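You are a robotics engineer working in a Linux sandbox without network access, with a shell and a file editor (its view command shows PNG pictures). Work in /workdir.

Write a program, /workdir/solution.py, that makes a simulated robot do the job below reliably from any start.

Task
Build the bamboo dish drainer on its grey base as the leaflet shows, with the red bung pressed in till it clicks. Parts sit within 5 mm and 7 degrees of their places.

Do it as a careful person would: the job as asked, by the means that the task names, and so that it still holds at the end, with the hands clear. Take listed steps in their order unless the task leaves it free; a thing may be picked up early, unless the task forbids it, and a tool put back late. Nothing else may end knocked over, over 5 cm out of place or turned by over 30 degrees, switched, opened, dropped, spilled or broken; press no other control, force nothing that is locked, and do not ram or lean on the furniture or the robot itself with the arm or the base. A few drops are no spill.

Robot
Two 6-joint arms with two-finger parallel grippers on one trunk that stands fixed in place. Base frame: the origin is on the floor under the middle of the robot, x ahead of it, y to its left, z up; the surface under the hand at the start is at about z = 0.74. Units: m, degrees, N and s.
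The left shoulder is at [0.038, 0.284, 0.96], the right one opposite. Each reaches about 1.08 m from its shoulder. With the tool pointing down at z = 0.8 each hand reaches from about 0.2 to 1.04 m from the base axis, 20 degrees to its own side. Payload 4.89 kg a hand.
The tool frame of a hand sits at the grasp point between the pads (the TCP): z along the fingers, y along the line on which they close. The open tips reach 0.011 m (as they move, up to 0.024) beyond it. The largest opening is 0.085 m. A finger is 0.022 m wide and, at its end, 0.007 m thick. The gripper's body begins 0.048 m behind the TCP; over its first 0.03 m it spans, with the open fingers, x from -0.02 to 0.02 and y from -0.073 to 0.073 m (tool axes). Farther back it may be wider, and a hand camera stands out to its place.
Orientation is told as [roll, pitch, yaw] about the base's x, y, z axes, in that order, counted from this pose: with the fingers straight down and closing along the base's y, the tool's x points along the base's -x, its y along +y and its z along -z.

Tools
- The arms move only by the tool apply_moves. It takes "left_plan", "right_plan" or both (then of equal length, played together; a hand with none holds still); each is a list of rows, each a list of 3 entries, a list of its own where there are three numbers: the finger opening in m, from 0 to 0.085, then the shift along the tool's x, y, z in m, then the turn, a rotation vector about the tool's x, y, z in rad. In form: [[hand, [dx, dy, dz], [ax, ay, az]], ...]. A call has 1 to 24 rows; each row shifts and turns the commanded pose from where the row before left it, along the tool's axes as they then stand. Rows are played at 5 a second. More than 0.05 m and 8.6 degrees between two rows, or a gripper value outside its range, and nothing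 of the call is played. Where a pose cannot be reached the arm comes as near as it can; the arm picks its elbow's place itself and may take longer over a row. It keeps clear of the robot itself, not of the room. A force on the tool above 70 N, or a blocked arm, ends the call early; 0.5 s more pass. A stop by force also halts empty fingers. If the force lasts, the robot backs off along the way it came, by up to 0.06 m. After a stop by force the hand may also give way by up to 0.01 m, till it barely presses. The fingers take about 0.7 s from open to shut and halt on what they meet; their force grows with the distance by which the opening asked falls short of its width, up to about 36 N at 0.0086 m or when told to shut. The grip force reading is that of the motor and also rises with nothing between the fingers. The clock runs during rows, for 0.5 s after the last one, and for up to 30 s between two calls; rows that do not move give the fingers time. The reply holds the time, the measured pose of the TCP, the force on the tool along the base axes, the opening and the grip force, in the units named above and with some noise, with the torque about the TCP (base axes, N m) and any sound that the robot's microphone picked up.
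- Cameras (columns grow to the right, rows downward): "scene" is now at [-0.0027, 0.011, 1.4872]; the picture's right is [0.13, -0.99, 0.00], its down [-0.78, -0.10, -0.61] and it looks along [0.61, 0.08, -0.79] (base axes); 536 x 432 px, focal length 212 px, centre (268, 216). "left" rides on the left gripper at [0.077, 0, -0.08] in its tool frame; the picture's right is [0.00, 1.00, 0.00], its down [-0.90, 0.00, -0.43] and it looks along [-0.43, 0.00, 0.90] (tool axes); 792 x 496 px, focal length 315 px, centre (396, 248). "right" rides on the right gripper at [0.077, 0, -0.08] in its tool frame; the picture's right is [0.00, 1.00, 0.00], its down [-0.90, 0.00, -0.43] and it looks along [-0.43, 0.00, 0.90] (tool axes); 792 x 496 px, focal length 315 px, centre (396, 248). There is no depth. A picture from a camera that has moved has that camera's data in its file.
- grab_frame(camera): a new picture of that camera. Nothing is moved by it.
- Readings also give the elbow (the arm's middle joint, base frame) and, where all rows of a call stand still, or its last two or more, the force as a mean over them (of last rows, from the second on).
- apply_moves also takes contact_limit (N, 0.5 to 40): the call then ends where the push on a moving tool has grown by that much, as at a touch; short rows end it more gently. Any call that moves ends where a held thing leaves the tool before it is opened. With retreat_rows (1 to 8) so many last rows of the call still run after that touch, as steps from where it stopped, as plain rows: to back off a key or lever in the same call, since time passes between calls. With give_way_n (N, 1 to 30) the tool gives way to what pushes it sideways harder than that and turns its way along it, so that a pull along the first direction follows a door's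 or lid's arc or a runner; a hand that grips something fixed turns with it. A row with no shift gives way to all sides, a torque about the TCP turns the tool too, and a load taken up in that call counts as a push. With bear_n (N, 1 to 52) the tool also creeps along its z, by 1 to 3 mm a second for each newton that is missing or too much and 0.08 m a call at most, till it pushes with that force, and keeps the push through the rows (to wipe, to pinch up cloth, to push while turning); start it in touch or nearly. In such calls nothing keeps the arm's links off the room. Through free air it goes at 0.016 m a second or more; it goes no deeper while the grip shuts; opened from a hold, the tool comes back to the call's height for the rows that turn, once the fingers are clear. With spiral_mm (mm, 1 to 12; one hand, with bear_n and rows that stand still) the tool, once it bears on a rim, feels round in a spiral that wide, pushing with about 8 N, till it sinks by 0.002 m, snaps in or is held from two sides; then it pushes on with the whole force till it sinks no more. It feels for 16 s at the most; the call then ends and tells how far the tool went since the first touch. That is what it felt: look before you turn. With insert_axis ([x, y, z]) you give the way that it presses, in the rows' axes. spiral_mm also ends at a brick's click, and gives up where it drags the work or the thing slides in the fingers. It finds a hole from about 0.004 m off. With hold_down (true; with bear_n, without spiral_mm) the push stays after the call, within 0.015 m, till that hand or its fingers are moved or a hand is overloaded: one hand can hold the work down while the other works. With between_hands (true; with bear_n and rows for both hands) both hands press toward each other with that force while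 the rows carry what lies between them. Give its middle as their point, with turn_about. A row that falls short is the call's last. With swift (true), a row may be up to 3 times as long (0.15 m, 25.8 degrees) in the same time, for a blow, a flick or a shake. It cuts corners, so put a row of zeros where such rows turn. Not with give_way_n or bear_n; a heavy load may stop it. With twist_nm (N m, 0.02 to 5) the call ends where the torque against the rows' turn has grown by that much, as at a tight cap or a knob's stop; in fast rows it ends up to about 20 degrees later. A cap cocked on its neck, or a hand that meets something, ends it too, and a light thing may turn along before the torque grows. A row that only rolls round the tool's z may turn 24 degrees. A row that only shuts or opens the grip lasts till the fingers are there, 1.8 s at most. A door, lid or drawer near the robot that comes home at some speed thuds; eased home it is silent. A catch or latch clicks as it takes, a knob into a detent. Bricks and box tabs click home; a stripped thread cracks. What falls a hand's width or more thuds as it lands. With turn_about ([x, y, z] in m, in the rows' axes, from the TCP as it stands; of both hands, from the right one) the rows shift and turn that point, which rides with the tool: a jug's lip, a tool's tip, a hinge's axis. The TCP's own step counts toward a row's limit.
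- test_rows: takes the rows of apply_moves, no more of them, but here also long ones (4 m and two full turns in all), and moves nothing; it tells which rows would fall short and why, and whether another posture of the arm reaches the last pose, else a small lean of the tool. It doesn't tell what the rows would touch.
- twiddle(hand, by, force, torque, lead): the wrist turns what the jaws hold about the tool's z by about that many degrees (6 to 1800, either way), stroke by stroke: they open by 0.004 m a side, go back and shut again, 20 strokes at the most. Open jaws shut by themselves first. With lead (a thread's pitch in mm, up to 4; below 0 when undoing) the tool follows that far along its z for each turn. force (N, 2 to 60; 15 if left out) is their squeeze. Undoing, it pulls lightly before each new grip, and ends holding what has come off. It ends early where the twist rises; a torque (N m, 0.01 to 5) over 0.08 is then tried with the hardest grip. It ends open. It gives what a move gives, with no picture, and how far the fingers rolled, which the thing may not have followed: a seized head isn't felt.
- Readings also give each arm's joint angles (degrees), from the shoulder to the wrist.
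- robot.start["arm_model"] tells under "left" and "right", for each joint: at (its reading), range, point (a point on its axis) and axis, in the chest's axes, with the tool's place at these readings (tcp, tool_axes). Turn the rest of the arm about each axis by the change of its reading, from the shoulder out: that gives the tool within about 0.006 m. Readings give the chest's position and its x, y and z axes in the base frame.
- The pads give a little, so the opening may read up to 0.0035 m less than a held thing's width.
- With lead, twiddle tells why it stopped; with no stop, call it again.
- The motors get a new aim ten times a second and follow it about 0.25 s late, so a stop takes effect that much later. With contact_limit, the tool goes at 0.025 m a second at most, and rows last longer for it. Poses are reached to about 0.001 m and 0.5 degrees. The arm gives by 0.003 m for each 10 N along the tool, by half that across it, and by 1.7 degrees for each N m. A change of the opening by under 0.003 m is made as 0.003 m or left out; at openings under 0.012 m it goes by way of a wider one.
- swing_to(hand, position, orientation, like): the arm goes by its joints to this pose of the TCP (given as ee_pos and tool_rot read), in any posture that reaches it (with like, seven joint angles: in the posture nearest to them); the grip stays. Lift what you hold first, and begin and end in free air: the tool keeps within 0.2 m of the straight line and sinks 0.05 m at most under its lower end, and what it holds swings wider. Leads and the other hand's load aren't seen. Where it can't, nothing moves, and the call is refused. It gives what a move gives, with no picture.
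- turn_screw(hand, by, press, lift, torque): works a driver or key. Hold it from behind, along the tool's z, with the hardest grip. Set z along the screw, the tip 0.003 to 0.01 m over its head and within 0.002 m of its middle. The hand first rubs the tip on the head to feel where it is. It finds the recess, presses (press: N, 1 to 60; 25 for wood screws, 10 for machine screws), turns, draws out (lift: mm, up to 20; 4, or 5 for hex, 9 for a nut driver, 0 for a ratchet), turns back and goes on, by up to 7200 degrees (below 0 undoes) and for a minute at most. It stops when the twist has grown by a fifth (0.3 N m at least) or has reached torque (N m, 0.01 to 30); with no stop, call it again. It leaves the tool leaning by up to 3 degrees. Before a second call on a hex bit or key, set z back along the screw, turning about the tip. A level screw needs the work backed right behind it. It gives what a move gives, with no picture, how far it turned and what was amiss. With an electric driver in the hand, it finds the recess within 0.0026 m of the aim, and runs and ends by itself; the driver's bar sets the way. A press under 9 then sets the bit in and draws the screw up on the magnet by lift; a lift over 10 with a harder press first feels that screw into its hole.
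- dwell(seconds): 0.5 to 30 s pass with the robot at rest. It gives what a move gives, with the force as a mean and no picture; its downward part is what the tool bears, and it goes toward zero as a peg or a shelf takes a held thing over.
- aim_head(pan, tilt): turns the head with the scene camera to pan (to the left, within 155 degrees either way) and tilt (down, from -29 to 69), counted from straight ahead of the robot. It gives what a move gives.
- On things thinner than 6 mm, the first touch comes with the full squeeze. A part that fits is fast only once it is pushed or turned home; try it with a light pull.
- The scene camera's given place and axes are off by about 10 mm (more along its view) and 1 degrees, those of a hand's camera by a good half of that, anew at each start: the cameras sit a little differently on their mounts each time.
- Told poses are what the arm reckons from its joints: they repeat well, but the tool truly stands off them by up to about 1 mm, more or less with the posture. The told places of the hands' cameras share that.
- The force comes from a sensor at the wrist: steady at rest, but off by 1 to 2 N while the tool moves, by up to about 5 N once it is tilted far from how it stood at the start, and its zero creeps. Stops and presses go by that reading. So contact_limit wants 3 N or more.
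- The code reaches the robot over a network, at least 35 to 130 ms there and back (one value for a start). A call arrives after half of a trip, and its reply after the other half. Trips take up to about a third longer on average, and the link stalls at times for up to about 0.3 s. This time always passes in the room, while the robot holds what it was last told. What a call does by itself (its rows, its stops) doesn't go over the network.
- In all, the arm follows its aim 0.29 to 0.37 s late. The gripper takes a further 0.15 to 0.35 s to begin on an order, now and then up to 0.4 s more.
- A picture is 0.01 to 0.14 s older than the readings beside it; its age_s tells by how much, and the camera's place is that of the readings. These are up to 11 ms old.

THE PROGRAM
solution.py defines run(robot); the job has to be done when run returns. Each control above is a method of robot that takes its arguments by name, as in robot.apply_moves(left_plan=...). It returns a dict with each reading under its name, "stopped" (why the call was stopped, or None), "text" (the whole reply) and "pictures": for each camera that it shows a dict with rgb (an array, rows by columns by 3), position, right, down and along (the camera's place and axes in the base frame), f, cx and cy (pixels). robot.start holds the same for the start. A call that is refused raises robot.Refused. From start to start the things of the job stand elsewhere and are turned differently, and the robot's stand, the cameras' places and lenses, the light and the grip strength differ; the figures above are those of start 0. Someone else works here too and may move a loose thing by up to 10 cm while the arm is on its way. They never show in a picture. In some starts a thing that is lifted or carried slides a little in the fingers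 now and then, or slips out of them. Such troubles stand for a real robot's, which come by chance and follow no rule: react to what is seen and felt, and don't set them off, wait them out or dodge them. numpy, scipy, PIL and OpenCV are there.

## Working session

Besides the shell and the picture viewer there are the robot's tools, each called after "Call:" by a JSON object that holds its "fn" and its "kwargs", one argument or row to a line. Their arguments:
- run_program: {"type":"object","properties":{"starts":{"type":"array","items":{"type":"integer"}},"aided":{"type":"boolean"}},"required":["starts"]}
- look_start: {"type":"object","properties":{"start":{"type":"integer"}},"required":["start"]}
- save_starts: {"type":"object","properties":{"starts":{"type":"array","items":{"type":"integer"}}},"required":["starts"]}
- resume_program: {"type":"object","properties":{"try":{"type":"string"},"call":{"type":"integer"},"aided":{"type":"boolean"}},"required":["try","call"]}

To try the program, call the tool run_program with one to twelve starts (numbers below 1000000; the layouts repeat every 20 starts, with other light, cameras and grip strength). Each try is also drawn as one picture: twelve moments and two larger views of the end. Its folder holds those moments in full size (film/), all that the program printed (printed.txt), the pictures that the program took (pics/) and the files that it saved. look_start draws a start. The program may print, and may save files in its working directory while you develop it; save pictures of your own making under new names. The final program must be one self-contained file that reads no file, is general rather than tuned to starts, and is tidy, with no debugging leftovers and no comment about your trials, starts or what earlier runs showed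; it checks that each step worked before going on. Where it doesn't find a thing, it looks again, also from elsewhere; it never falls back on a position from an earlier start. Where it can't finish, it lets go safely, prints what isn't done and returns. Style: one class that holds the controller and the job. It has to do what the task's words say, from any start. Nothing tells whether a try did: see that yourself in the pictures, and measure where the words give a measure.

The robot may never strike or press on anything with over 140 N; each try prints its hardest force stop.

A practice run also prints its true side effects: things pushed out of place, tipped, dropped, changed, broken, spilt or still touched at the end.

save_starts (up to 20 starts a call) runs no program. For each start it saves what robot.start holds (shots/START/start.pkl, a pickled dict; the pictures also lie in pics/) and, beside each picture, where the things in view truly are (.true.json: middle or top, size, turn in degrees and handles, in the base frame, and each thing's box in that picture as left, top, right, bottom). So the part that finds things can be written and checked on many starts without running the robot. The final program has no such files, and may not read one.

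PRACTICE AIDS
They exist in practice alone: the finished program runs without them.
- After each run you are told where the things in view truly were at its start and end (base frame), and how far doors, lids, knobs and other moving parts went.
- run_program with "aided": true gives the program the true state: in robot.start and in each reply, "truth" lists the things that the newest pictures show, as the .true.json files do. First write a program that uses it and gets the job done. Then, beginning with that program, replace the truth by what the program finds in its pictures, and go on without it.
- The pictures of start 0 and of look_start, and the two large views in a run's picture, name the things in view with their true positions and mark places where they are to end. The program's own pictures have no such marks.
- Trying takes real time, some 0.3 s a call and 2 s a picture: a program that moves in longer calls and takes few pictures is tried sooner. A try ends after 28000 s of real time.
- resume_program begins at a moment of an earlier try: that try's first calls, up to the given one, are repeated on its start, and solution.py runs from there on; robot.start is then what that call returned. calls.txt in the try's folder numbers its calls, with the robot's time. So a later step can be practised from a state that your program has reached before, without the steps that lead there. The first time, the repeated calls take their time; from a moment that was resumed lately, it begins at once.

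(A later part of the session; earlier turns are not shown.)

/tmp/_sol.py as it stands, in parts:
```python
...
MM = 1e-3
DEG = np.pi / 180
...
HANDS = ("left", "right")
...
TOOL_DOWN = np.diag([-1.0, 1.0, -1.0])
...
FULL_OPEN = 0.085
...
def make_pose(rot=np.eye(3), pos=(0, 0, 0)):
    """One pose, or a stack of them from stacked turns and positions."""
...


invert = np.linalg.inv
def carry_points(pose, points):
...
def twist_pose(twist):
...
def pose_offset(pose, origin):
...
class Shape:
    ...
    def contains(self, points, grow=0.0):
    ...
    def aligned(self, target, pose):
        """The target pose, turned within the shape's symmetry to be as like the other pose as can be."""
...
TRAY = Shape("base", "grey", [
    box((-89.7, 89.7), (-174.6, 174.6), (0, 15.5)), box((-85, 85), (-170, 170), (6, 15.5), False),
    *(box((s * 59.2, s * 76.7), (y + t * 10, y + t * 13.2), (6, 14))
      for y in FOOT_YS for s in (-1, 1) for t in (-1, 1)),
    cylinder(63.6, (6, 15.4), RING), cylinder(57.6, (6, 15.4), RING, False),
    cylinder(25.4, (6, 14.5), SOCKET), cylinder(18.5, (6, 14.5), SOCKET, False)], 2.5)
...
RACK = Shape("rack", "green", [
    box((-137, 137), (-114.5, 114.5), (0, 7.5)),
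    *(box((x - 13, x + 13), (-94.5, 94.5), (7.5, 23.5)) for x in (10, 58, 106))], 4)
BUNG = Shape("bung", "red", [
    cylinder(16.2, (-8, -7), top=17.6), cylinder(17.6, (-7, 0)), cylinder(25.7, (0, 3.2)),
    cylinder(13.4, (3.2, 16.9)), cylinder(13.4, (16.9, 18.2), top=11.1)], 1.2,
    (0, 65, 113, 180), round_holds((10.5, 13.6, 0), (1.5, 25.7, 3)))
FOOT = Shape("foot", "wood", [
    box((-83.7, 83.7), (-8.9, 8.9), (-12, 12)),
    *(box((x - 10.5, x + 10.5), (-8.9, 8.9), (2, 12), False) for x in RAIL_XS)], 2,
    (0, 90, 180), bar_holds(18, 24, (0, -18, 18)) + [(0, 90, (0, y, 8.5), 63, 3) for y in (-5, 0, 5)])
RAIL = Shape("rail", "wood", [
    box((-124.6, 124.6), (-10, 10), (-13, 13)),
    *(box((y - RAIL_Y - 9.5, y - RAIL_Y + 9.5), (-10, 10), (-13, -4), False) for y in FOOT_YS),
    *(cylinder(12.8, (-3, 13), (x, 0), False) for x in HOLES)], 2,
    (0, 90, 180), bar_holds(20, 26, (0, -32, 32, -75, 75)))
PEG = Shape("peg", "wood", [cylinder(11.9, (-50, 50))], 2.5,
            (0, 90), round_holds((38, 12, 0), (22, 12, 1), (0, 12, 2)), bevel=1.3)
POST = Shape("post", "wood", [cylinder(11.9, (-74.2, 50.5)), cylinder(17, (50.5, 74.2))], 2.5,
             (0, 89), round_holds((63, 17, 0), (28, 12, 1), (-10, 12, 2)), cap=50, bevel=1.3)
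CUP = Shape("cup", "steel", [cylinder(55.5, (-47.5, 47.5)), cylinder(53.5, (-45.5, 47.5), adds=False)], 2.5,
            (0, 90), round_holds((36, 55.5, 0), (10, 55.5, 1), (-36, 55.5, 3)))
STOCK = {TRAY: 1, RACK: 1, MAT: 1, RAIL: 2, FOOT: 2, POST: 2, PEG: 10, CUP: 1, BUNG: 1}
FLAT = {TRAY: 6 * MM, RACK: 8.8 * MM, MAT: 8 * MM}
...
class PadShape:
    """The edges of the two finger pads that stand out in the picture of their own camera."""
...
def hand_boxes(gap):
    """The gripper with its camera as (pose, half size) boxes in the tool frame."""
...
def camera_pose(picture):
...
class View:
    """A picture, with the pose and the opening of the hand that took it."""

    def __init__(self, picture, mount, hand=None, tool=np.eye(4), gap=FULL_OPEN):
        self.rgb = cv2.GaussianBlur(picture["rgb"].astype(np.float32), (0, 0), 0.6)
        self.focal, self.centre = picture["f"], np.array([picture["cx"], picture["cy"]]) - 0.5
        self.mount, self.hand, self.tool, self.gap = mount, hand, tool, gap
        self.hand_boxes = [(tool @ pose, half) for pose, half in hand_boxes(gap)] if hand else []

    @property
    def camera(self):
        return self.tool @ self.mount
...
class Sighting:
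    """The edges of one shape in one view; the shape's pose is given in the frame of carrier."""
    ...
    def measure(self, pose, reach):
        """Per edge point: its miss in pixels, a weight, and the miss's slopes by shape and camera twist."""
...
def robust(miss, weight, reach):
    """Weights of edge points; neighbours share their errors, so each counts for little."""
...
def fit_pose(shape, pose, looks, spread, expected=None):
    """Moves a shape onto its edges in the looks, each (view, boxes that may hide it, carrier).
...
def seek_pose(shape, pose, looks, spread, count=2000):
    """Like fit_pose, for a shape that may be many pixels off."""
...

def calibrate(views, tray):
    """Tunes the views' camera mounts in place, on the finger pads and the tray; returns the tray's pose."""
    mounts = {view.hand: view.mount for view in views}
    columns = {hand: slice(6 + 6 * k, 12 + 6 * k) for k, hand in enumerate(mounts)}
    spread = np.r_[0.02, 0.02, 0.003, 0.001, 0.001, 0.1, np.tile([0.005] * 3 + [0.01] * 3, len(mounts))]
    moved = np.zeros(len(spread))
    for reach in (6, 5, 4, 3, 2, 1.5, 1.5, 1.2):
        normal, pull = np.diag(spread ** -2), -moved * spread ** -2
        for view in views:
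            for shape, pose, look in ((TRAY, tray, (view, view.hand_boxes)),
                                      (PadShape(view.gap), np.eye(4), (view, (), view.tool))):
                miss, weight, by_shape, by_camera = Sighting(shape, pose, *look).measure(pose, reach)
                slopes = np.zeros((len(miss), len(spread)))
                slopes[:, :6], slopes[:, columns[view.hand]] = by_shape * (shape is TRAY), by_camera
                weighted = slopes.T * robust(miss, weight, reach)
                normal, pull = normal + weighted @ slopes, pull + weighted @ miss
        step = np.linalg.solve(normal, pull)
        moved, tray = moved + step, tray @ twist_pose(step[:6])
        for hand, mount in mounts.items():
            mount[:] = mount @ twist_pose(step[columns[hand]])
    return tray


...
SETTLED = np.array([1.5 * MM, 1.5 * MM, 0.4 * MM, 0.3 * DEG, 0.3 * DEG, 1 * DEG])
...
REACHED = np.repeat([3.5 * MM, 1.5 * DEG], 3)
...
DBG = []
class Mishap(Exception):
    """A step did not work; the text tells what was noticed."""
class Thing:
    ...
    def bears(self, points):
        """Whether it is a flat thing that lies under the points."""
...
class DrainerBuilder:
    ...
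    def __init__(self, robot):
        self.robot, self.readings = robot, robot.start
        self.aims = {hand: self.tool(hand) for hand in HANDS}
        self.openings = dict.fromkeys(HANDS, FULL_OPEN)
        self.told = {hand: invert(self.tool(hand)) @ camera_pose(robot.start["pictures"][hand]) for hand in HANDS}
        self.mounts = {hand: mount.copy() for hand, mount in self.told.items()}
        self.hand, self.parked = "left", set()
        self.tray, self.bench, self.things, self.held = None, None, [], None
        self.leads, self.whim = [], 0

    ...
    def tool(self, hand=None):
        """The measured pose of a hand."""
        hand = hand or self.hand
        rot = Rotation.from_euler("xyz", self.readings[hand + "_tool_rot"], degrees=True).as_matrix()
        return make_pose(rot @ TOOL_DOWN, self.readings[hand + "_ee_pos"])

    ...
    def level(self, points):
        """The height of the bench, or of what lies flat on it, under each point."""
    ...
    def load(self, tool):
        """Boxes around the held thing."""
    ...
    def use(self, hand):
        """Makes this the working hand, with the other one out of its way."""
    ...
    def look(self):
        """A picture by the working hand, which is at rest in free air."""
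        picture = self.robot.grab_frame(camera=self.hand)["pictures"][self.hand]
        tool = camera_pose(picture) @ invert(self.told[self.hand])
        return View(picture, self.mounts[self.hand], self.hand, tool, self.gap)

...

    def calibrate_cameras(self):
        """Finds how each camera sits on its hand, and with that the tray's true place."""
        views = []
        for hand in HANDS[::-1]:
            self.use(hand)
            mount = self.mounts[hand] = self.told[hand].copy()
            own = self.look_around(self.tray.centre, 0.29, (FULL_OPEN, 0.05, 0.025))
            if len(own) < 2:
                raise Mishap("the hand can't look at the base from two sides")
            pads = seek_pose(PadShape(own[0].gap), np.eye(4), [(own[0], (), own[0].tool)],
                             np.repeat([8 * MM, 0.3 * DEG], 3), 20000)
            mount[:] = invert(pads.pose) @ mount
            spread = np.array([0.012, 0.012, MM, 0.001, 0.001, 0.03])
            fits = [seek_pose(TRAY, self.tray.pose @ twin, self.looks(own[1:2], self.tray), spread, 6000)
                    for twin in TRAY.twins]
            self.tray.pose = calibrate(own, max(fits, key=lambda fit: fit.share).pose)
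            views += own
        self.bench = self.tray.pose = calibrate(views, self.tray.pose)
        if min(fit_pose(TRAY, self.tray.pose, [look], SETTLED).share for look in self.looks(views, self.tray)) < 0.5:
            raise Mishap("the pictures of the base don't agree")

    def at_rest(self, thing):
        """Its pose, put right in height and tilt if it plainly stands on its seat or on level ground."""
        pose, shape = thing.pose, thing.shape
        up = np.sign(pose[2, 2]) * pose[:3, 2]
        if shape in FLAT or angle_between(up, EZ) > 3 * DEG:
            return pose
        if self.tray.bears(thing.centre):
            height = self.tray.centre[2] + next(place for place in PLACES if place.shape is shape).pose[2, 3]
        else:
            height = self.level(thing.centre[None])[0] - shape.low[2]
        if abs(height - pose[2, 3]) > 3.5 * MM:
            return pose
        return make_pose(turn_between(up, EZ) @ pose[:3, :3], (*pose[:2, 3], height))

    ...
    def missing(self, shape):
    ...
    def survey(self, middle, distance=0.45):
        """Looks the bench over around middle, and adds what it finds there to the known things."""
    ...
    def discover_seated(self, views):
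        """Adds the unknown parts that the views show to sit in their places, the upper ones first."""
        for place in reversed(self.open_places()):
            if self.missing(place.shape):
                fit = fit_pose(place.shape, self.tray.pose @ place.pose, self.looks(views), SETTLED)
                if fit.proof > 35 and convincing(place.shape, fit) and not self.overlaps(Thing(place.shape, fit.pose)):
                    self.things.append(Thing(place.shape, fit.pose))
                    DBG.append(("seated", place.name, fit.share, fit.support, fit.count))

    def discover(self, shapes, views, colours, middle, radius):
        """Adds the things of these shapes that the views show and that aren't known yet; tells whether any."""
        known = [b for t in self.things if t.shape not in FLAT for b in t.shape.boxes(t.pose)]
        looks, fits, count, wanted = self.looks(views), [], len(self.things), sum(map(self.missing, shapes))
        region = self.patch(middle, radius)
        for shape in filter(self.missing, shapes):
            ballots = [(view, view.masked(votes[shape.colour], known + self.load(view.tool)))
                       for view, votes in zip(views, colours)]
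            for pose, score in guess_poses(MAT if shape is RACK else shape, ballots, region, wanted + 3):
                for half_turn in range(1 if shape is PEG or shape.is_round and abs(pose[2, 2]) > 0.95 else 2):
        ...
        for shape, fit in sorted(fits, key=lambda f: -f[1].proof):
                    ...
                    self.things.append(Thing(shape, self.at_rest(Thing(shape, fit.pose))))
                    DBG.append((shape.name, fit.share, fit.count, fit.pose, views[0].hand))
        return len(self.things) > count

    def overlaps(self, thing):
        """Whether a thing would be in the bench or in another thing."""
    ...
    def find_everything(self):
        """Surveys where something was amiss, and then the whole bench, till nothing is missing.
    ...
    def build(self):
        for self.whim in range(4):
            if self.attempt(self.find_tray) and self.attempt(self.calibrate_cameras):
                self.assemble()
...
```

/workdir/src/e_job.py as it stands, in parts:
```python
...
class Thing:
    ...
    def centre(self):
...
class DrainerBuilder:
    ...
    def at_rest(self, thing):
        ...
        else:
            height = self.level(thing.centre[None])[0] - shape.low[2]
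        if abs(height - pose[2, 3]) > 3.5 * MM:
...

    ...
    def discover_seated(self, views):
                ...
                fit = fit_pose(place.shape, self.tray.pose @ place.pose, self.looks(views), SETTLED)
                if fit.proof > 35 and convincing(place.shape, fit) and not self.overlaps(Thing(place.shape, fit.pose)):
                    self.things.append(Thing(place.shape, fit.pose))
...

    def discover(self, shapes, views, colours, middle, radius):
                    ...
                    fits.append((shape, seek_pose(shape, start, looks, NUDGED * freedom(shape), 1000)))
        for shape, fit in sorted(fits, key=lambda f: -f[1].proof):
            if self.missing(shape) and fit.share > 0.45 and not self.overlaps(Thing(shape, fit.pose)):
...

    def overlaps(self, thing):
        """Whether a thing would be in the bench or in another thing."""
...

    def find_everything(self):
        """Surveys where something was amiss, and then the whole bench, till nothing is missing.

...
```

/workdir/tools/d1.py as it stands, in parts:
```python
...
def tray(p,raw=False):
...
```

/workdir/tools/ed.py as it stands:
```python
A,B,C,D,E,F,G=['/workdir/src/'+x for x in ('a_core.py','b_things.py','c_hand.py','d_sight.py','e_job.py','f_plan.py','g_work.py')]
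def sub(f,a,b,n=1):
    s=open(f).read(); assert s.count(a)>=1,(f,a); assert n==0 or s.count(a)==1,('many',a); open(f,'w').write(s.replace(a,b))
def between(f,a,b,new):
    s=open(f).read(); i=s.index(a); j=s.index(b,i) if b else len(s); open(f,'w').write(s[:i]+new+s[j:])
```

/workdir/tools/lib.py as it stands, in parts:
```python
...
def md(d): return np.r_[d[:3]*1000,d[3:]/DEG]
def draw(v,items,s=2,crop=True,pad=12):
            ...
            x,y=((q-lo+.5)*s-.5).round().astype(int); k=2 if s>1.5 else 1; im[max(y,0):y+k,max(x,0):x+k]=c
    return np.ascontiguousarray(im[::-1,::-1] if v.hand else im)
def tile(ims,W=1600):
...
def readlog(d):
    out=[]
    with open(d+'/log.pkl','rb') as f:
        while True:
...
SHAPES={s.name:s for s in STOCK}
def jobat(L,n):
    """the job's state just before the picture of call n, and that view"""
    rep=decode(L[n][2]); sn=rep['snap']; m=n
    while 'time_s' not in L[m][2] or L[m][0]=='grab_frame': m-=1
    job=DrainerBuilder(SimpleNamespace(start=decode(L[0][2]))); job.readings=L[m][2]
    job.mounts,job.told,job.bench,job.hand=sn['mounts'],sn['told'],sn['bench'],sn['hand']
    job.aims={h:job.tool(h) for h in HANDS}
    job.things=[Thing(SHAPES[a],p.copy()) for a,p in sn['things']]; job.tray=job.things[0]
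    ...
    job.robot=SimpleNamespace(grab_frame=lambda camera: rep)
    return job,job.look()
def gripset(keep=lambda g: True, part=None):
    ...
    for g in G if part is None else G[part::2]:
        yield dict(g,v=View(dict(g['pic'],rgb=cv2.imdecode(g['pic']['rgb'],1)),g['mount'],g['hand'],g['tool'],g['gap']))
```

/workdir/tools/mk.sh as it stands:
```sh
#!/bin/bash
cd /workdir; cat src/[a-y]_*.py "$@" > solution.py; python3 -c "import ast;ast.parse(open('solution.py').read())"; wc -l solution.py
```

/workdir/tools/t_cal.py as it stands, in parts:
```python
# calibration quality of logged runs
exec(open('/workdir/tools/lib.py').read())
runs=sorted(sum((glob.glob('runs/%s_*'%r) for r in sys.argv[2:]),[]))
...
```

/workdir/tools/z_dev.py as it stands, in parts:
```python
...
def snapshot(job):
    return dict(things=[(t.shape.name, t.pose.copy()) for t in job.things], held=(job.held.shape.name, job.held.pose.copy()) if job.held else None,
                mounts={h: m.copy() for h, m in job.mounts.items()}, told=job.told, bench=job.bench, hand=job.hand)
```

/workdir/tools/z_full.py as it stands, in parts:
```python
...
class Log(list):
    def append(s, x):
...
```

```bash
cd /workdir && cat > /tmp/e.py <<'E'
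exec(open('/workdir/tools/ed.py').read())
between(D,"def calibrate(",None,'''def calibrate(views, tray):
    """Tunes the views' camera mount in place, on the finger pads and the tray; returns the tray's pose."""
    mount, spread = views[0].mount, np.r_[0.02, 0.02, 0.003, 0.001, 0.001, 0.1, [0.005] * 3, [0.01] * 3]
    moved = np.zeros(len(spread))
    for reach in (6, 5, 4, 3, 2, 1.5, 3, 2, 1.5, 1.2):
        normal, pull = np.diag(spread ** -2), -moved * spread ** -2
        for view in views:
            for shape, pose, look in ((TRAY, tray, (view, view.hand_boxes)),
                                      (PadShape(view.gap), np.eye(4), (view, (), view.tool))):
                miss, weight, by_shape, by_camera = Sighting(shape, pose, *look).measure(pose, reach)
                slopes = np.c_[by_shape * (shape is TRAY), by_camera]
                weighted = slopes.T * robust(miss, weight, reach)
                normal, pull = normal + weighted @ slopes, pull + weighted @ miss
        step = np.linalg.solve(normal, pull)
        moved, tray, mount[:] = moved + step, tray @ twist_pose(step[:6]), mount @ twist_pose(step[6:])
    return tray
''')
between(E,"    def calibrate_cameras(","    def at_rest(",'''    def calibrate_camera(self, hand):
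        """Finds how a camera sits on its hand; returns the tray's pose as that arm reckons it."""
        self.use(hand)
        mount = self.mounts[hand] = self.told[hand].copy()
        views = self.look_around(self.tray.centre, 0.29, (FULL_OPEN, 0.05, 0.025))
        if len(views) < 2:
            raise Mishap("the hand can't look at the base from two sides")
        pads = seek_pose(PadShape(views[0].gap), np.eye(4), [(views[0], (), views[0].tool)],
                         np.repeat([8 * MM, 0.3 * DEG], 3), 20000)
        mount[:] = invert(pads.pose) @ mount
        looks, spread = self.looks(views, self.tray), np.array([0.012, 0.012, MM, 0.001, 0.001, 0.03])
        fits = [seek_pose(TRAY, self.tray.pose @ twin, looks[1:2], spread, 6000) for twin in TRAY.twins]
        pose = calibrate(views, max(fits, key=lambda fit: fit.share).pose)
        DBG.append(("cal", hand, pose, *(fit_pose(TRAY, pose, [look], SETTLED / 10).share for look in looks)))
        if min(fit_pose(TRAY, pose, [look], SETTLED).share for look in looks) < 0.5:
            raise Mishap("the pictures of the base don't agree")
        return pose

    def calibrate_arms(self):
        """Calibrates both cameras, and corrects the left arm's reckoning to agree with the right one's."""
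        self.bench = self.tray.pose = self.calibrate_camera("right")
        pose = self.calibrate_camera("left")
        if (abs(pose_offset(pose, self.bench)) > 2 * REACHED).any():
            raise Mishap("the two hands don't see the base in the same place")
        for poses in (self.corrections, self.aims):
            poses["left"] = self.bench @ invert(pose) @ poses["left"]

''')
sub(E,'''        self.aims = {hand: self.tool(hand) for hand in HANDS}
''','''        self.corrections = dict.fromkeys(HANDS, np.eye(4))
        self.aims = {hand: self.tool(hand) for hand in HANDS}
''')
sub(E,'''return make_pose(rot @ TOOL_DOWN, self.readings[hand + "_ee_pos"])''','''return self.corrections[hand] @ make_pose(rot @ TOOL_DOWN, self.readings[hand + "_ee_pos"])''')
sub(E,"tool = camera_pose(picture) @ invert(self.told[self.hand])","tool = self.corrections[self.hand] @ camera_pose(picture) @ invert(self.told[self.hand])")
sub(E,"View(picture, self.mounts[self.hand], self.hand, tool, self.gap)","View(picture, self.mounts[self.hand], tool, self.gap)")
sub(E,", fit.pose, views[0].hand))",", fit.pose))")
sub(D,'''    """A picture, with the pose and the opening of the hand that took it."""

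    def __init__(self, picture, mount, hand=None, tool=np.eye(4), gap=FULL_OPEN):''','''    """A picture, with the pose and the opening of the hand that took it, if one did."""

    def __init__(self, picture, mount, tool=np.eye(4), gap=None):''')
sub(D,"self.mount, self.hand, self.tool, self.gap = mount, hand, tool, gap","self.mount, self.tool, self.gap = mount, tool, gap")
sub(D,"self.hand_boxes = [(tool @ pose, half) for pose, half in hand_boxes(gap)] if hand else []","self.hand_boxes = [] if gap is None else [(tool @ pose, half) for pose, half in hand_boxes(gap)]")
sub(G,"self.calibrate_cameras","self.calibrate_arms")
sub('/workdir/tools/z_dev.py',"told=job.told,","told=job.told, corrections=dict(job.corrections),")
sub('/workdir/tools/lib.py',"    job.aims={h","    job.corrections=sn.get('corrections',job.corrections)\n    job.aims={h")
sub('/workdir/tools/lib.py',"    return job,job.look()","    v=job.look(); v.hand=job.hand\n    return job,v")
sub('/workdir/tools/lib.py',"if v.hand else im","if v.gap is not None else im")
sub('/workdir/tools/lib.py',"g['mount'],g['hand'],g['tool']","g['mount'],g['tool']")
E
python3 /tmp/e.py; cat > tools/t_disc.py <<'E'
# offline calibration and discovery on logged first surveys: t_disc.py part seeds runs...
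exec(open('/workdir/tools/lib.py').read())
def truth(k):
    T=json.load(open(glob.glob(f'shots/{k%20}/pics/*scene.true.json')[0])); return T if isinstance(T,list) else T.get('things',T)
runs=sorted(sum((glob.glob('runs/%s*'%r) for r in sys.argv[3:]),[]))
for d in runs[int(sys.argv[1])::2]:
    L=readlog(d); P=[n for n in range(len(L)) if L[n][0]=="grab_frame" and L[n][1]["camera"]!="scene"]; k=int(d.split('start')[1])
    if len(P)<12 or 'snap' not in L[P[6]][2]: continue
    for seed in range(int(sys.argv[2])):
        RANDOM=np.random.default_rng(seed); DBG.clear(); t=time.time()
        job=jobat(L,P[0])[0]; job.use=lambda h:None; pics=iter(P)
        def look_around(*a):
            out=[]
            for _ in range(3):
                v=jobat(L,next(pics))[1]; c=jobat(L,P[0])[0]
                out.append(v); v.mount=job.mounts[v.hand]
                sn=[L[n][2]['snap'] for n in P][look_around.n]; look_around.n+=1
                fix=job.corrections[v.hand]@invert(sn.get('corrections',{v.hand:np.eye(4)})[v.hand])
                v.tool=fix@v.tool; v.hand_boxes=[(fix@p,h) for p,h in v.hand_boxes]
            return out
        look_around.n=0; job.look_around=look_around
        try: job.calibrate_arms()
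        except Mishap as e: print(d,e); continue
        for y in (.38,-.37): job.survey(carry_points(job.bench,(-.04,y,0)))
        E=[]; X=[x for x in DBG if x[0] in SHAPES]; C=[x for x in DBG if x[0]=='cal']
        for T in truth(k):
            c=[np.array(x.centre-T['centre'])*1000 for x in job.things if x.shape.name in T['name'].split()[-1]]
            E.append(min(c,key=np.linalg.norm) if c else np.ones(3)*99)
        print(d[5:].replace('_start','s'),round(time.time()-t),'cal',[round(100*min(c[3:])) for c in C],((C[1][2]-C[0][2])[:3,3]*1000).round(1),{s.name: job.missing(s) for s in STOCK if job.missing(s)},'err',abs(np.array(E)).max(0).round(1),' '.join('%s%.0f'%(n[:3],100*min(s for m,s,*c in X if m==n)) for n in sorted({x[0] for x in X})),'up',[round(float(t.pose[2,2]),1) for t in job.things if t.shape in(FOOT,RAIL,CUP,BUNG) and t.pose[2,2]<.97],flush=True)
E
export OMP_NUM_THREADS=1; (python3 tools/t_disc.py 0 1 013 014 > /tmp/o0 & python3 tools/t_disc.py 1 1 013 014 > /tmp/o1; wait); sort /tmp/o0 /tmp/o1 | tr -s ' '
```

```text
013s10 37 cal [85, 87] [ 0.1 0.8 -0.7] {} err [1.2 1.4 0.2] bun91 cup82 foo97 mat88 peg100 pos94 rac87 rai95 up []
013s13 42 cal [90, 93] [ 0.2 0.7 -0.2] {} err [0.8 0.6 0.1] bun90 cup77 foo97 mat91 peg99 pos94 rac80 rai97 up [1.0]
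013s18 37 cal [86, 93] [-1.9 -0.8 -1.3] {} err [3. 1. 0.8] bun91 cup85 foo96 mat88 peg98 pos97 rac84 rai99 up []
013s29 39 cal [82, 91] [-0.4 -0.4 -0.7] {} err [2. 1.5 0.4] bun88 cup83 foo97 mat94 peg96 pos96 rac86 rai96 up [1.0]
013s32 41 cal [90, 90] [ 0.7 -0.9 1. ] {} err [1.2 1.5 1.5] bun76 cup87 foo97 mat91 peg100 pos93 rac81 rai95 up [-0.4]
013s37 37 cal [85, 92] [ 0.2 -1. 0.1] {} err [1.2 0.7 0.2] bun80 cup74 foo98 mat91 peg97 pos95 rac81 rai97 up [-0.0, 1.0]
013s46 34 cal [86, 92] [-0.1 -0.2 1.3] {} err [1.5 1.7 1.1] bun84 cup87 foo95 mat96 peg99 pos93 rac86 rai99 up []
013s8 38 cal [86, 92] [ 0.3 -0.5 0.9] {} err [1.4 1.4 0.8] bun90 cup91 foo88 mat88 peg99 pos98 rac86 rai97 up []
014s100 41 cal [83, 91] [-0.6 -0.4 -0.3] {} err [1.1 0.7 0.2] bun91 cup88 foo98 mat94 peg92 pos94 rac85 rai99 up [-0.4]
014s101 37 cal [83, 91] [ 0.1 0.2 -0.1] {} err [0.9 1.2 0.1] bun78 cup83 foo96 mat99 peg99 pos96 rac85 rai98 up [-0.4]
014s102 37 cal [79, 93] [-0.2 0.4 0.3] {} err [0.7 0.6 0.5] bun88 cup90 foo98 mat88 peg99 pos93 rac87 rai97 up []
014s103 38 cal [83, 92] [0.6 0.2 0.2] {} err [0.7 1.3 0.3] bun91 cup87 foo96 mat85 peg100 pos95 rac83 rai96 up []
014s104 38 cal [83, 90] [ 0.3 -0.1 -0.1] {} err [0.7 0.7 0.1] bun89 cup91 foo97 mat88 peg93 pos95 rac83 rai96 up []
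014s105 39 cal [82, 94] [-1.5 1.3 -0.6] {} err [1.6 3. 0.3] bun91 cup86 foo97 mat93 peg98 pos95 rac86 rai97 up []
014s106 37 cal [85, 93] [-0.5 -1. -0.5] {} err [1. 0.6 0.3] bun88 cup89 foo97 mat98 peg97 pos95 rac84 rai94 up []
014s107 40 cal [87, 91] [0.3 0.2 0.1] {} err [1.2 1.2 0.4] bun88 cup87 foo96 mat86 peg94 pos96 rac83 rai89 up [-0.4]
```

```bash
cd /workdir && cat > /tmp/x.py <<'E'
exec(open('/workdir/tools/lib.py').read())
L=readlog('runs/014_start105'); P=[n for n in range(len(L)) if L[n][0]=="grab_frame" and L[n][1]["camera"]!="scene"]
for seed in range(int(sys.argv[1]),4,2):
    RANDOM=np.random.default_rng(seed); DBG.clear()
    job=jobat(L,P[11])[0]; job.use=lambda h:None; views=[jobat(L,n)[1] for n in P[9:12]]; job.look_around=lambda *a:views
    job.survey(carry_points(job.bench,(-.04,-.37,0)))
    print(seed,{s.name: job.missing(s) for s in STOCK if job.missing(s)},[(t.shape.name,*(t.centre*1000).round().tolist()) for t in job.things if t.shape in (PEG,POST) and t.centre[0]>.68])
E
export OMP_NUM_THREADS=1; (python3 /tmp/x.py 0 > /tmp/o0 & python3 /tmp/x.py 1 > /tmp/o1; wait); cat /tmp/o0 /tmp/o1; sed -i 's/key=lambda f: -f\[1\].proof)/key=lambda f: f[1].strain - f[1].proof)/' src/e_job.py; (python3 /tmp/x.py 0 > /tmp/o0 & python3 /tmp/x.py 1 > /tmp/o1; wait); cat /tmp/o0 /tmp/o1
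```

```text
0 {'rack': 1} [('post', 690.0, -135.0, 822.0), ('post', 714.0, -283.0, 821.0), ('peg', 698.0, -184.0, 797.0), ('peg', 706.0, -233.0, 797.0)]
2 {} [('post', 690.0, -135.0, 823.0), ('post', 714.0, -283.0, 823.0), ('peg', 706.0, -233.0, 799.0), ('peg', 698.0, -184.0, 799.0)]
1 {'rack': 1} [('post', 690.0, -135.0, 823.0), ('peg', 698.0, -184.0, 798.0), ('peg', 706.0, -233.0, 796.0), ('post', 714.0, -283.0, 820.0)]
3 {} [('post', 690.0, -135.0, 823.0), ('post', 714.0, -283.0, 823.0), ('peg', 706.0, -233.0, 799.0), ('peg', 698.0, -184.0, 799.0)]
0 {'rack': 1} [('post', 690.0, -135.0, 822.0), ('post', 714.0, -283.0, 821.0), ('peg', 698.0, -184.0, 797.0), ('peg', 706.0, -233.0, 797.0)]
2 {} [('post', 714.0, -283.0, 823.0), ('post', 690.0, -135.0, 823.0), ('peg', 706.0, -233.0, 799.0), ('peg', 698.0, -184.0, 799.0)]
1 {'rack': 1} [('post', 690.0, -135.0, 823.0), ('peg', 698.0, -184.0, 798.0), ('peg', 706.0, -233.0, 796.0), ('post', 714.0, -283.0, 820.0)]
3 {} [('post', 690.0, -135.0, 823.0), ('post', 714.0, -283.0, 823.0), ('peg', 706.0, -233.0, 799.0), ('peg', 698.0, -184.0, 799.0)]
```

```bash
cd /workdir && cat > /tmp/x.py <<'E'
exec(open('/workdir/tools/lib.py').read())
for d,name,last in (('011_start0','cup',313),('014_start103','cup',266),('012_start16','foot',56),('012_start8','rail',78),('014_start105','foot',96)):
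    L=readlog('runs/'+d); P=[n for n in range(last+1) if 'snap' in L[n][2] and L[n][1]["camera"]!="scene"]
    job=jobat(L,last)[0]; tool=job.tool(); t=min((t for t in job.things if t.shape.name==name),key=lambda t:np.linalg.norm(t.centre-tool[:3,3]))
    out=[]
    for n in P[6:]:
        j,v=jobat(L,n); o=[x for x in j.things if x.shape is t.shape and np.linalg.norm(x.centre-t.centre)<.01]
        f=fit_pose(t.shape,t.pose,j.looks([v],o[0] if o else None),SETTLED)
        if f.count>40: out.append('%d:%.0f(%d)'%(n,100*f.share,1000*np.linalg.norm(v.tool[:3,3]-t.centre)))
    print(d,name,' '.join(out[-14:]))
E
python3 /tmp/x.py
```

```text
011_start0 cup 23:83(308) 25:77(303) 27:80(318) 31:65(124) 174:80(133) 187:67(120) 200:78(130) 214:73(157) 313:9(86)
014_start103 cup 30:67(152) 39:86(352) 41:65(318) 45:82(258) 117:55(189) 128:68(152) 139:77(124) 150:88(113) 163:63(210) 174:70(155) 185:68(178) 196:94(147) 238:88(386) 266:8(87)
012_start16 foot 17:98(358) 19:99(341) 21:96(334) 45:94(73) 50:100(184) 54:99(184) 56:2(52)
012_start8 rail 17:97(330) 19:73(338) 21:98(342) 28:99(910) 45:96(158) 56:100(80) 67:99(73) 78:12(52)
014_start105 foot 28:100(824) 30:98(436) 32:97(491) 34:99(513) 41:100(766) 56:80(752) 73:95(73) 79:96(242) 81:96(251) 83:97(259) 85:93(74) 90:100(184) 94:100(182) 96:1(51)
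```

```bash
cd /workdir && cat > /tmp/e.py <<'E'
exec(open('/workdir/tools/ed.py').read())
between(E,"    def overlaps(","    def find_everything(",'''    def is_possible(self, thing):
        """Whether a thing could be there: not in the bench or in another thing, nor a stick that stands on air.

        The last tells pegs from posts, whose wood ends at another height.
        """
        points = thing.points()
        lowest = points[:, 2].min()
        standing = thing.shape in (PEG, POST) and abs(thing.pose[2, 2]) > 0.97 and not self.tray.bears(thing.centre)
        if standing and not self.missing(RACK) and abs(lowest - self.level(thing.centre)) > 5 * MM * (1 + self.whim):
            return False
        return lowest > self.bench[2, 3] - 3.5 * MM and all(
            other.shape.contains(carry_points(invert(other.pose), points), 1.5 * MM).mean() < 0.25
            for other in self.things if (other.shape in FLAT) == (thing.shape in FLAT))

''')
sub(E,"not self.overlaps(","self.is_possible(",0)
sub(E,"self.level(thing.centre[None])[0]","self.level(thing.centre)")
E
python3 /tmp/e.py; export OMP_NUM_THREADS=1; (python3 tools/t_disc.py 0 1 010 011 012 > /tmp/o0 & python3 tools/t_disc.py 1 1 010 011 012 > /tmp/o1; wait); sort /tmp/o0 /tmp/o1 | tr -s ' '; tools/mk.sh tools/z_dev.py tools/z_full.py
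```

```text
010s19 47 cal [85, 91] [-0.2 -0.6 -0.2] {} err [2.7 0.7 0.2] bun89 cup92 foo96 mat84 peg99 pos95 rac84 rai99 up []
010s2 46 cal [86, 93] [0.3 0.1 0.7] {} err [0.6 1.2 0.9] bun86 cup94 foo98 mat80 peg98 pos94 rac88 rai97 up []
010s4 48 cal [85, 89] [0.4 0.5 0.2] {} err [0.9 1.3 0.2] bun86 cup83 foo98 mat92 peg93 pos91 rac81 rai97 up []
010s5 49 cal [84, 91] [0.6 0. 0.3] {} err [0.9 1.6 0.6] bun92 cup84 foo97 mat91 peg98 pos96 rac85 rai96 up []
011s1 47 cal [87, 93] [-0.2 0.4 -0.7] {} err [1.1 1.1 0.4] bun90 cup90 foo96 mat99 peg97 pos97 rac88 rai98 up [-0.4]
011s12 47 cal [81, 86] [-0.5 0.1 0.6] {} err [1.4 0.4 0.7] bun77 cup83 foo98 mat82 peg92 pos90 rac78 rai96 up [-0.4]
011s14 47 cal [89, 92] [-0.2 0.3 0.5] {} err [0.8 0.8 0.3] bun89 cup89 foo95 mat83 peg92 pos95 rac78 rai96 up []
011s17 50 cal [86, 92] [-0.3 0.4 0.4] {} err [1. 0.6 1.5] bun82 cup72 foo98 mat89 peg97 pos95 rac84 rai97 up [-0.0, 1.0]
011s6 43 cal [89, 90] [0.1 1. 0.5] {} err [0.9 1.5 1.8] bun86 cup89 foo95 mat80 peg98 pos95 rac83 rai96 up []
011s7 47 cal [87, 91] [-0.2 -0.9 -0.6] {} err [1.2 1. 0.2] bun89 cup90 foo86 mat88 peg93 pos97 rac87 rai87 up [-0.4]
011s9 44 cal [86, 93] [-0.2 -0.2 -0.5] {} err [0.8 0.9 0.3] bun90 cup85 foo97 mat79 peg98 pos97 rac88 rai98 up [1.0]
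012s10 43 cal [84, 89] [ 0.4 1.3 -0.5] {} err [1.2 1. 0.1] bun89 cup88 foo96 mat81 peg98 pos94 rac81 rai94 up []
012s11 41 cal [87, 90] [ 0.2 -0.1 0.1] {} err [1.9 1.9 0.4] bun91 cup87 foo90 mat98 peg98 pos95 rac87 rai96 up []
012s13 43 cal [91, 92] [ 0.2 0.7 -0.1] {} err [1. 1. 0.1] bun89 cup75 foo96 mat82 peg98 pos94 rac81 rai97 up [1.0]
012s15 38 cal [85, 92] [ 0.4 -0.1 -0.7] {} err [1.9 0.6 0.5] bun92 cup88 foo95 mat84 peg93 pos96 rac88 rai96 up []
012s16 41 cal [85, 92] [ 0.3 0.7 -0. ] {} err [0.9 1.4 0.4] bun83 cup83 foo98 mat85 peg99 pos95 rac83 rai97 up []
012s18 37 cal [87, 92] [-2.1 -0.8 -1.3] {} err [3. 1.1 0.8] bun90 cup87 foo97 mat93 peg98 pos96 rac84 rai99 up []
012s3 41 cal [86, 93] [ 0.7 -0.1 -0.6] {} err [2. 0.4 0.4] bun87 cup86 foo95 mat85 peg100 pos95 rac83 rai96 up []
012s8 38 cal [84, 92] [ 0.4 -0.4 0.9] {} err [1.6 1.6 0.7] bun88 cup89 foo88 mat89 peg97 pos97 rac86 rai97 up []
runs/011_start0 the pictures of the base don't agree
1740 solution.py
```

```bash
cd /workdir && sed -e 's/except Mishap as e: print(d,e); continue/except Mishap as e: print(d,e)/' -e 's/^        for y in (.38.*/        print(d[5:],seed,[(c[1],(c[2][:3,3]*1000).round(1).tolist(),round(heading(c[2])\/DEG,1),[round(float(x),2) for x in c[3:]]) for c in DBG],md(pose_offset(invert(job.told["right"])@job.mounts["right"],np.eye(4))),md(pose_offset(invert(job.told["left"])@job.mounts["left"],np.eye(4))),flush=True); continue/' tools/t_disc.py > tools/t_cal2.py; export OMP_NUM_THREADS=1; python3 tools/t_cal2.py 0 4 011_start0
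```

```text
runs/011_start0 the pictures of the base don't agree
011_start0 0 [('right', [620.9, 104.8, 739.0], np.float64(4.0), [0.32, 0.33, 0.13])] [ 3.96  3.16 11.73 -0.45  0.17 -0.51] [ 0.  0. -0.  0.  0. -0.]
011_start0 1 [('right', [632.0, 106.6, 739.2], np.float64(1.4), [0.49, 0.43, 0.5]), ('left', [629.8, 107.0, 739.9], np.float64(-0.1), [0.94, 0.94, 0.94])] [ 3.97  3.07 11.76 -0.51  0.17 -0.51] [ 0.46 -5.71  7.72  0.04 -0.23  0.24]
runs/011_start0 the pictures of the base don't agree
011_start0 2 [('right', [621.6, 105.1, 739.1], np.float64(3.7), [0.33, 0.35, 0.13])] [ 3.93  3.16 11.73 -0.44  0.18 -0.51] [ 0.46 -5.71  7.72  0.04 -0.23  0.24]
runs/011_start0 the pictures of the base don't agree
011_start0 3 [('right', [613.8, 103.1, 740.0], np.float64(7.2), [0.24, 0.28, 0.08])] [ 3.85  3.04 11.76 -0.53  0.23 -0.52] [ 0.46 -5.71  7.72  0.04 -0.23  0.24]
```

```bash
cd /workdir && cat > /tmp/x.py <<'E'
exec(open('/workdir/tools/lib.py').read())
out=[]
for d in sorted(glob.glob('runs/01[0-4]_*')):
    L=[]
    with open(d+'/log.pkl','rb') as f:
        for _ in range(30): L.append(pickle.load(f))
    S=[r['snap'] for a,k,r in L if 'snap' in r and k['camera']!='scene']
    e=md(pose_offset(TRAY.aligned(S[0]['bench'],S[6]['bench']),S[6]['bench']))
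    out.append('%s(%.0f %.0f %.1f)'%(d[5:].replace('_start','s'),e[0],e[1],e[5]))
print(' '.join(out))
E
python3 /tmp/x.py; python3 -c "
import cv2
a=cv2.imread('/workdir/runs/011_start0/pics/001_scene.png'); cv2.imwrite('/workdir/v/b.png',cv2.resize(a[100:330,100:440],None,fx=3,fy=3))"
```

```text
010s19(-9 -4 0.7) 010s2(1 -17 -0.3) 010s4(8 1 0.6) 010s5(1 -4 0.3) 011s0(3 20 11.6) 011s1(7 -23 0.9) 011s12(-5 1 -1.0) 011s14(6 -11 1.3) 011s17(-4 1 0.0) 011s6(-1 1 0.5) 011s7(-3 1 0.6) 011s9(21 14 2.5) 012s10(-12 -23 -0.3) 012s11(-19 -14 0.0) 012s13(3 18 0.1) 012s15(-10 -7 0.9) 012s16(-12 -9 -0.9) 012s18(12 2 0.9) 012s3(-3 -15 0.6) 012s8(-7 -4 -1.3) 013s10(-12 -23 -0.3) 013s13(3 18 0.1) 013s18(12 2 0.9) 013s29(8 11 0.5) 013s32(-0 -4 0.3) 013s37(-5 8 0.9) 013s46(-17 -11 1.3) 013s8(-7 -4 -1.3) 014s100(9 21 -1.0) 014s101(7 12 1.2) 014s102(17 -7 0.9) 014s103(-12 17 -0.3) 014s104(6 -6 0.9) 014s105(5 -8 -0.2) 014s106(-28 12 1.3) 014s107(-20 3 -0.6)[ WARN:0@0.007] global loadsave.cpp:275 findDecoder imread_('/workdir/runs/011_start0/pics/001_scene.png'): can't open/read file: check file path/integrity
Traceback (most recent call last):
  File "<string>", line 3, in <module>
    a=cv2.imread('/workdir/runs/011_start0/pics/001_scene.png'); cv2.imwrite('/workdir/v/b.png',cv2.resize(a[100:330,100:440],None,fx=3,fy=3))
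                                                                                                           ~^^^^^^^^^^^^^^^^^
TypeError: 'NoneType' object is not subscriptable
```

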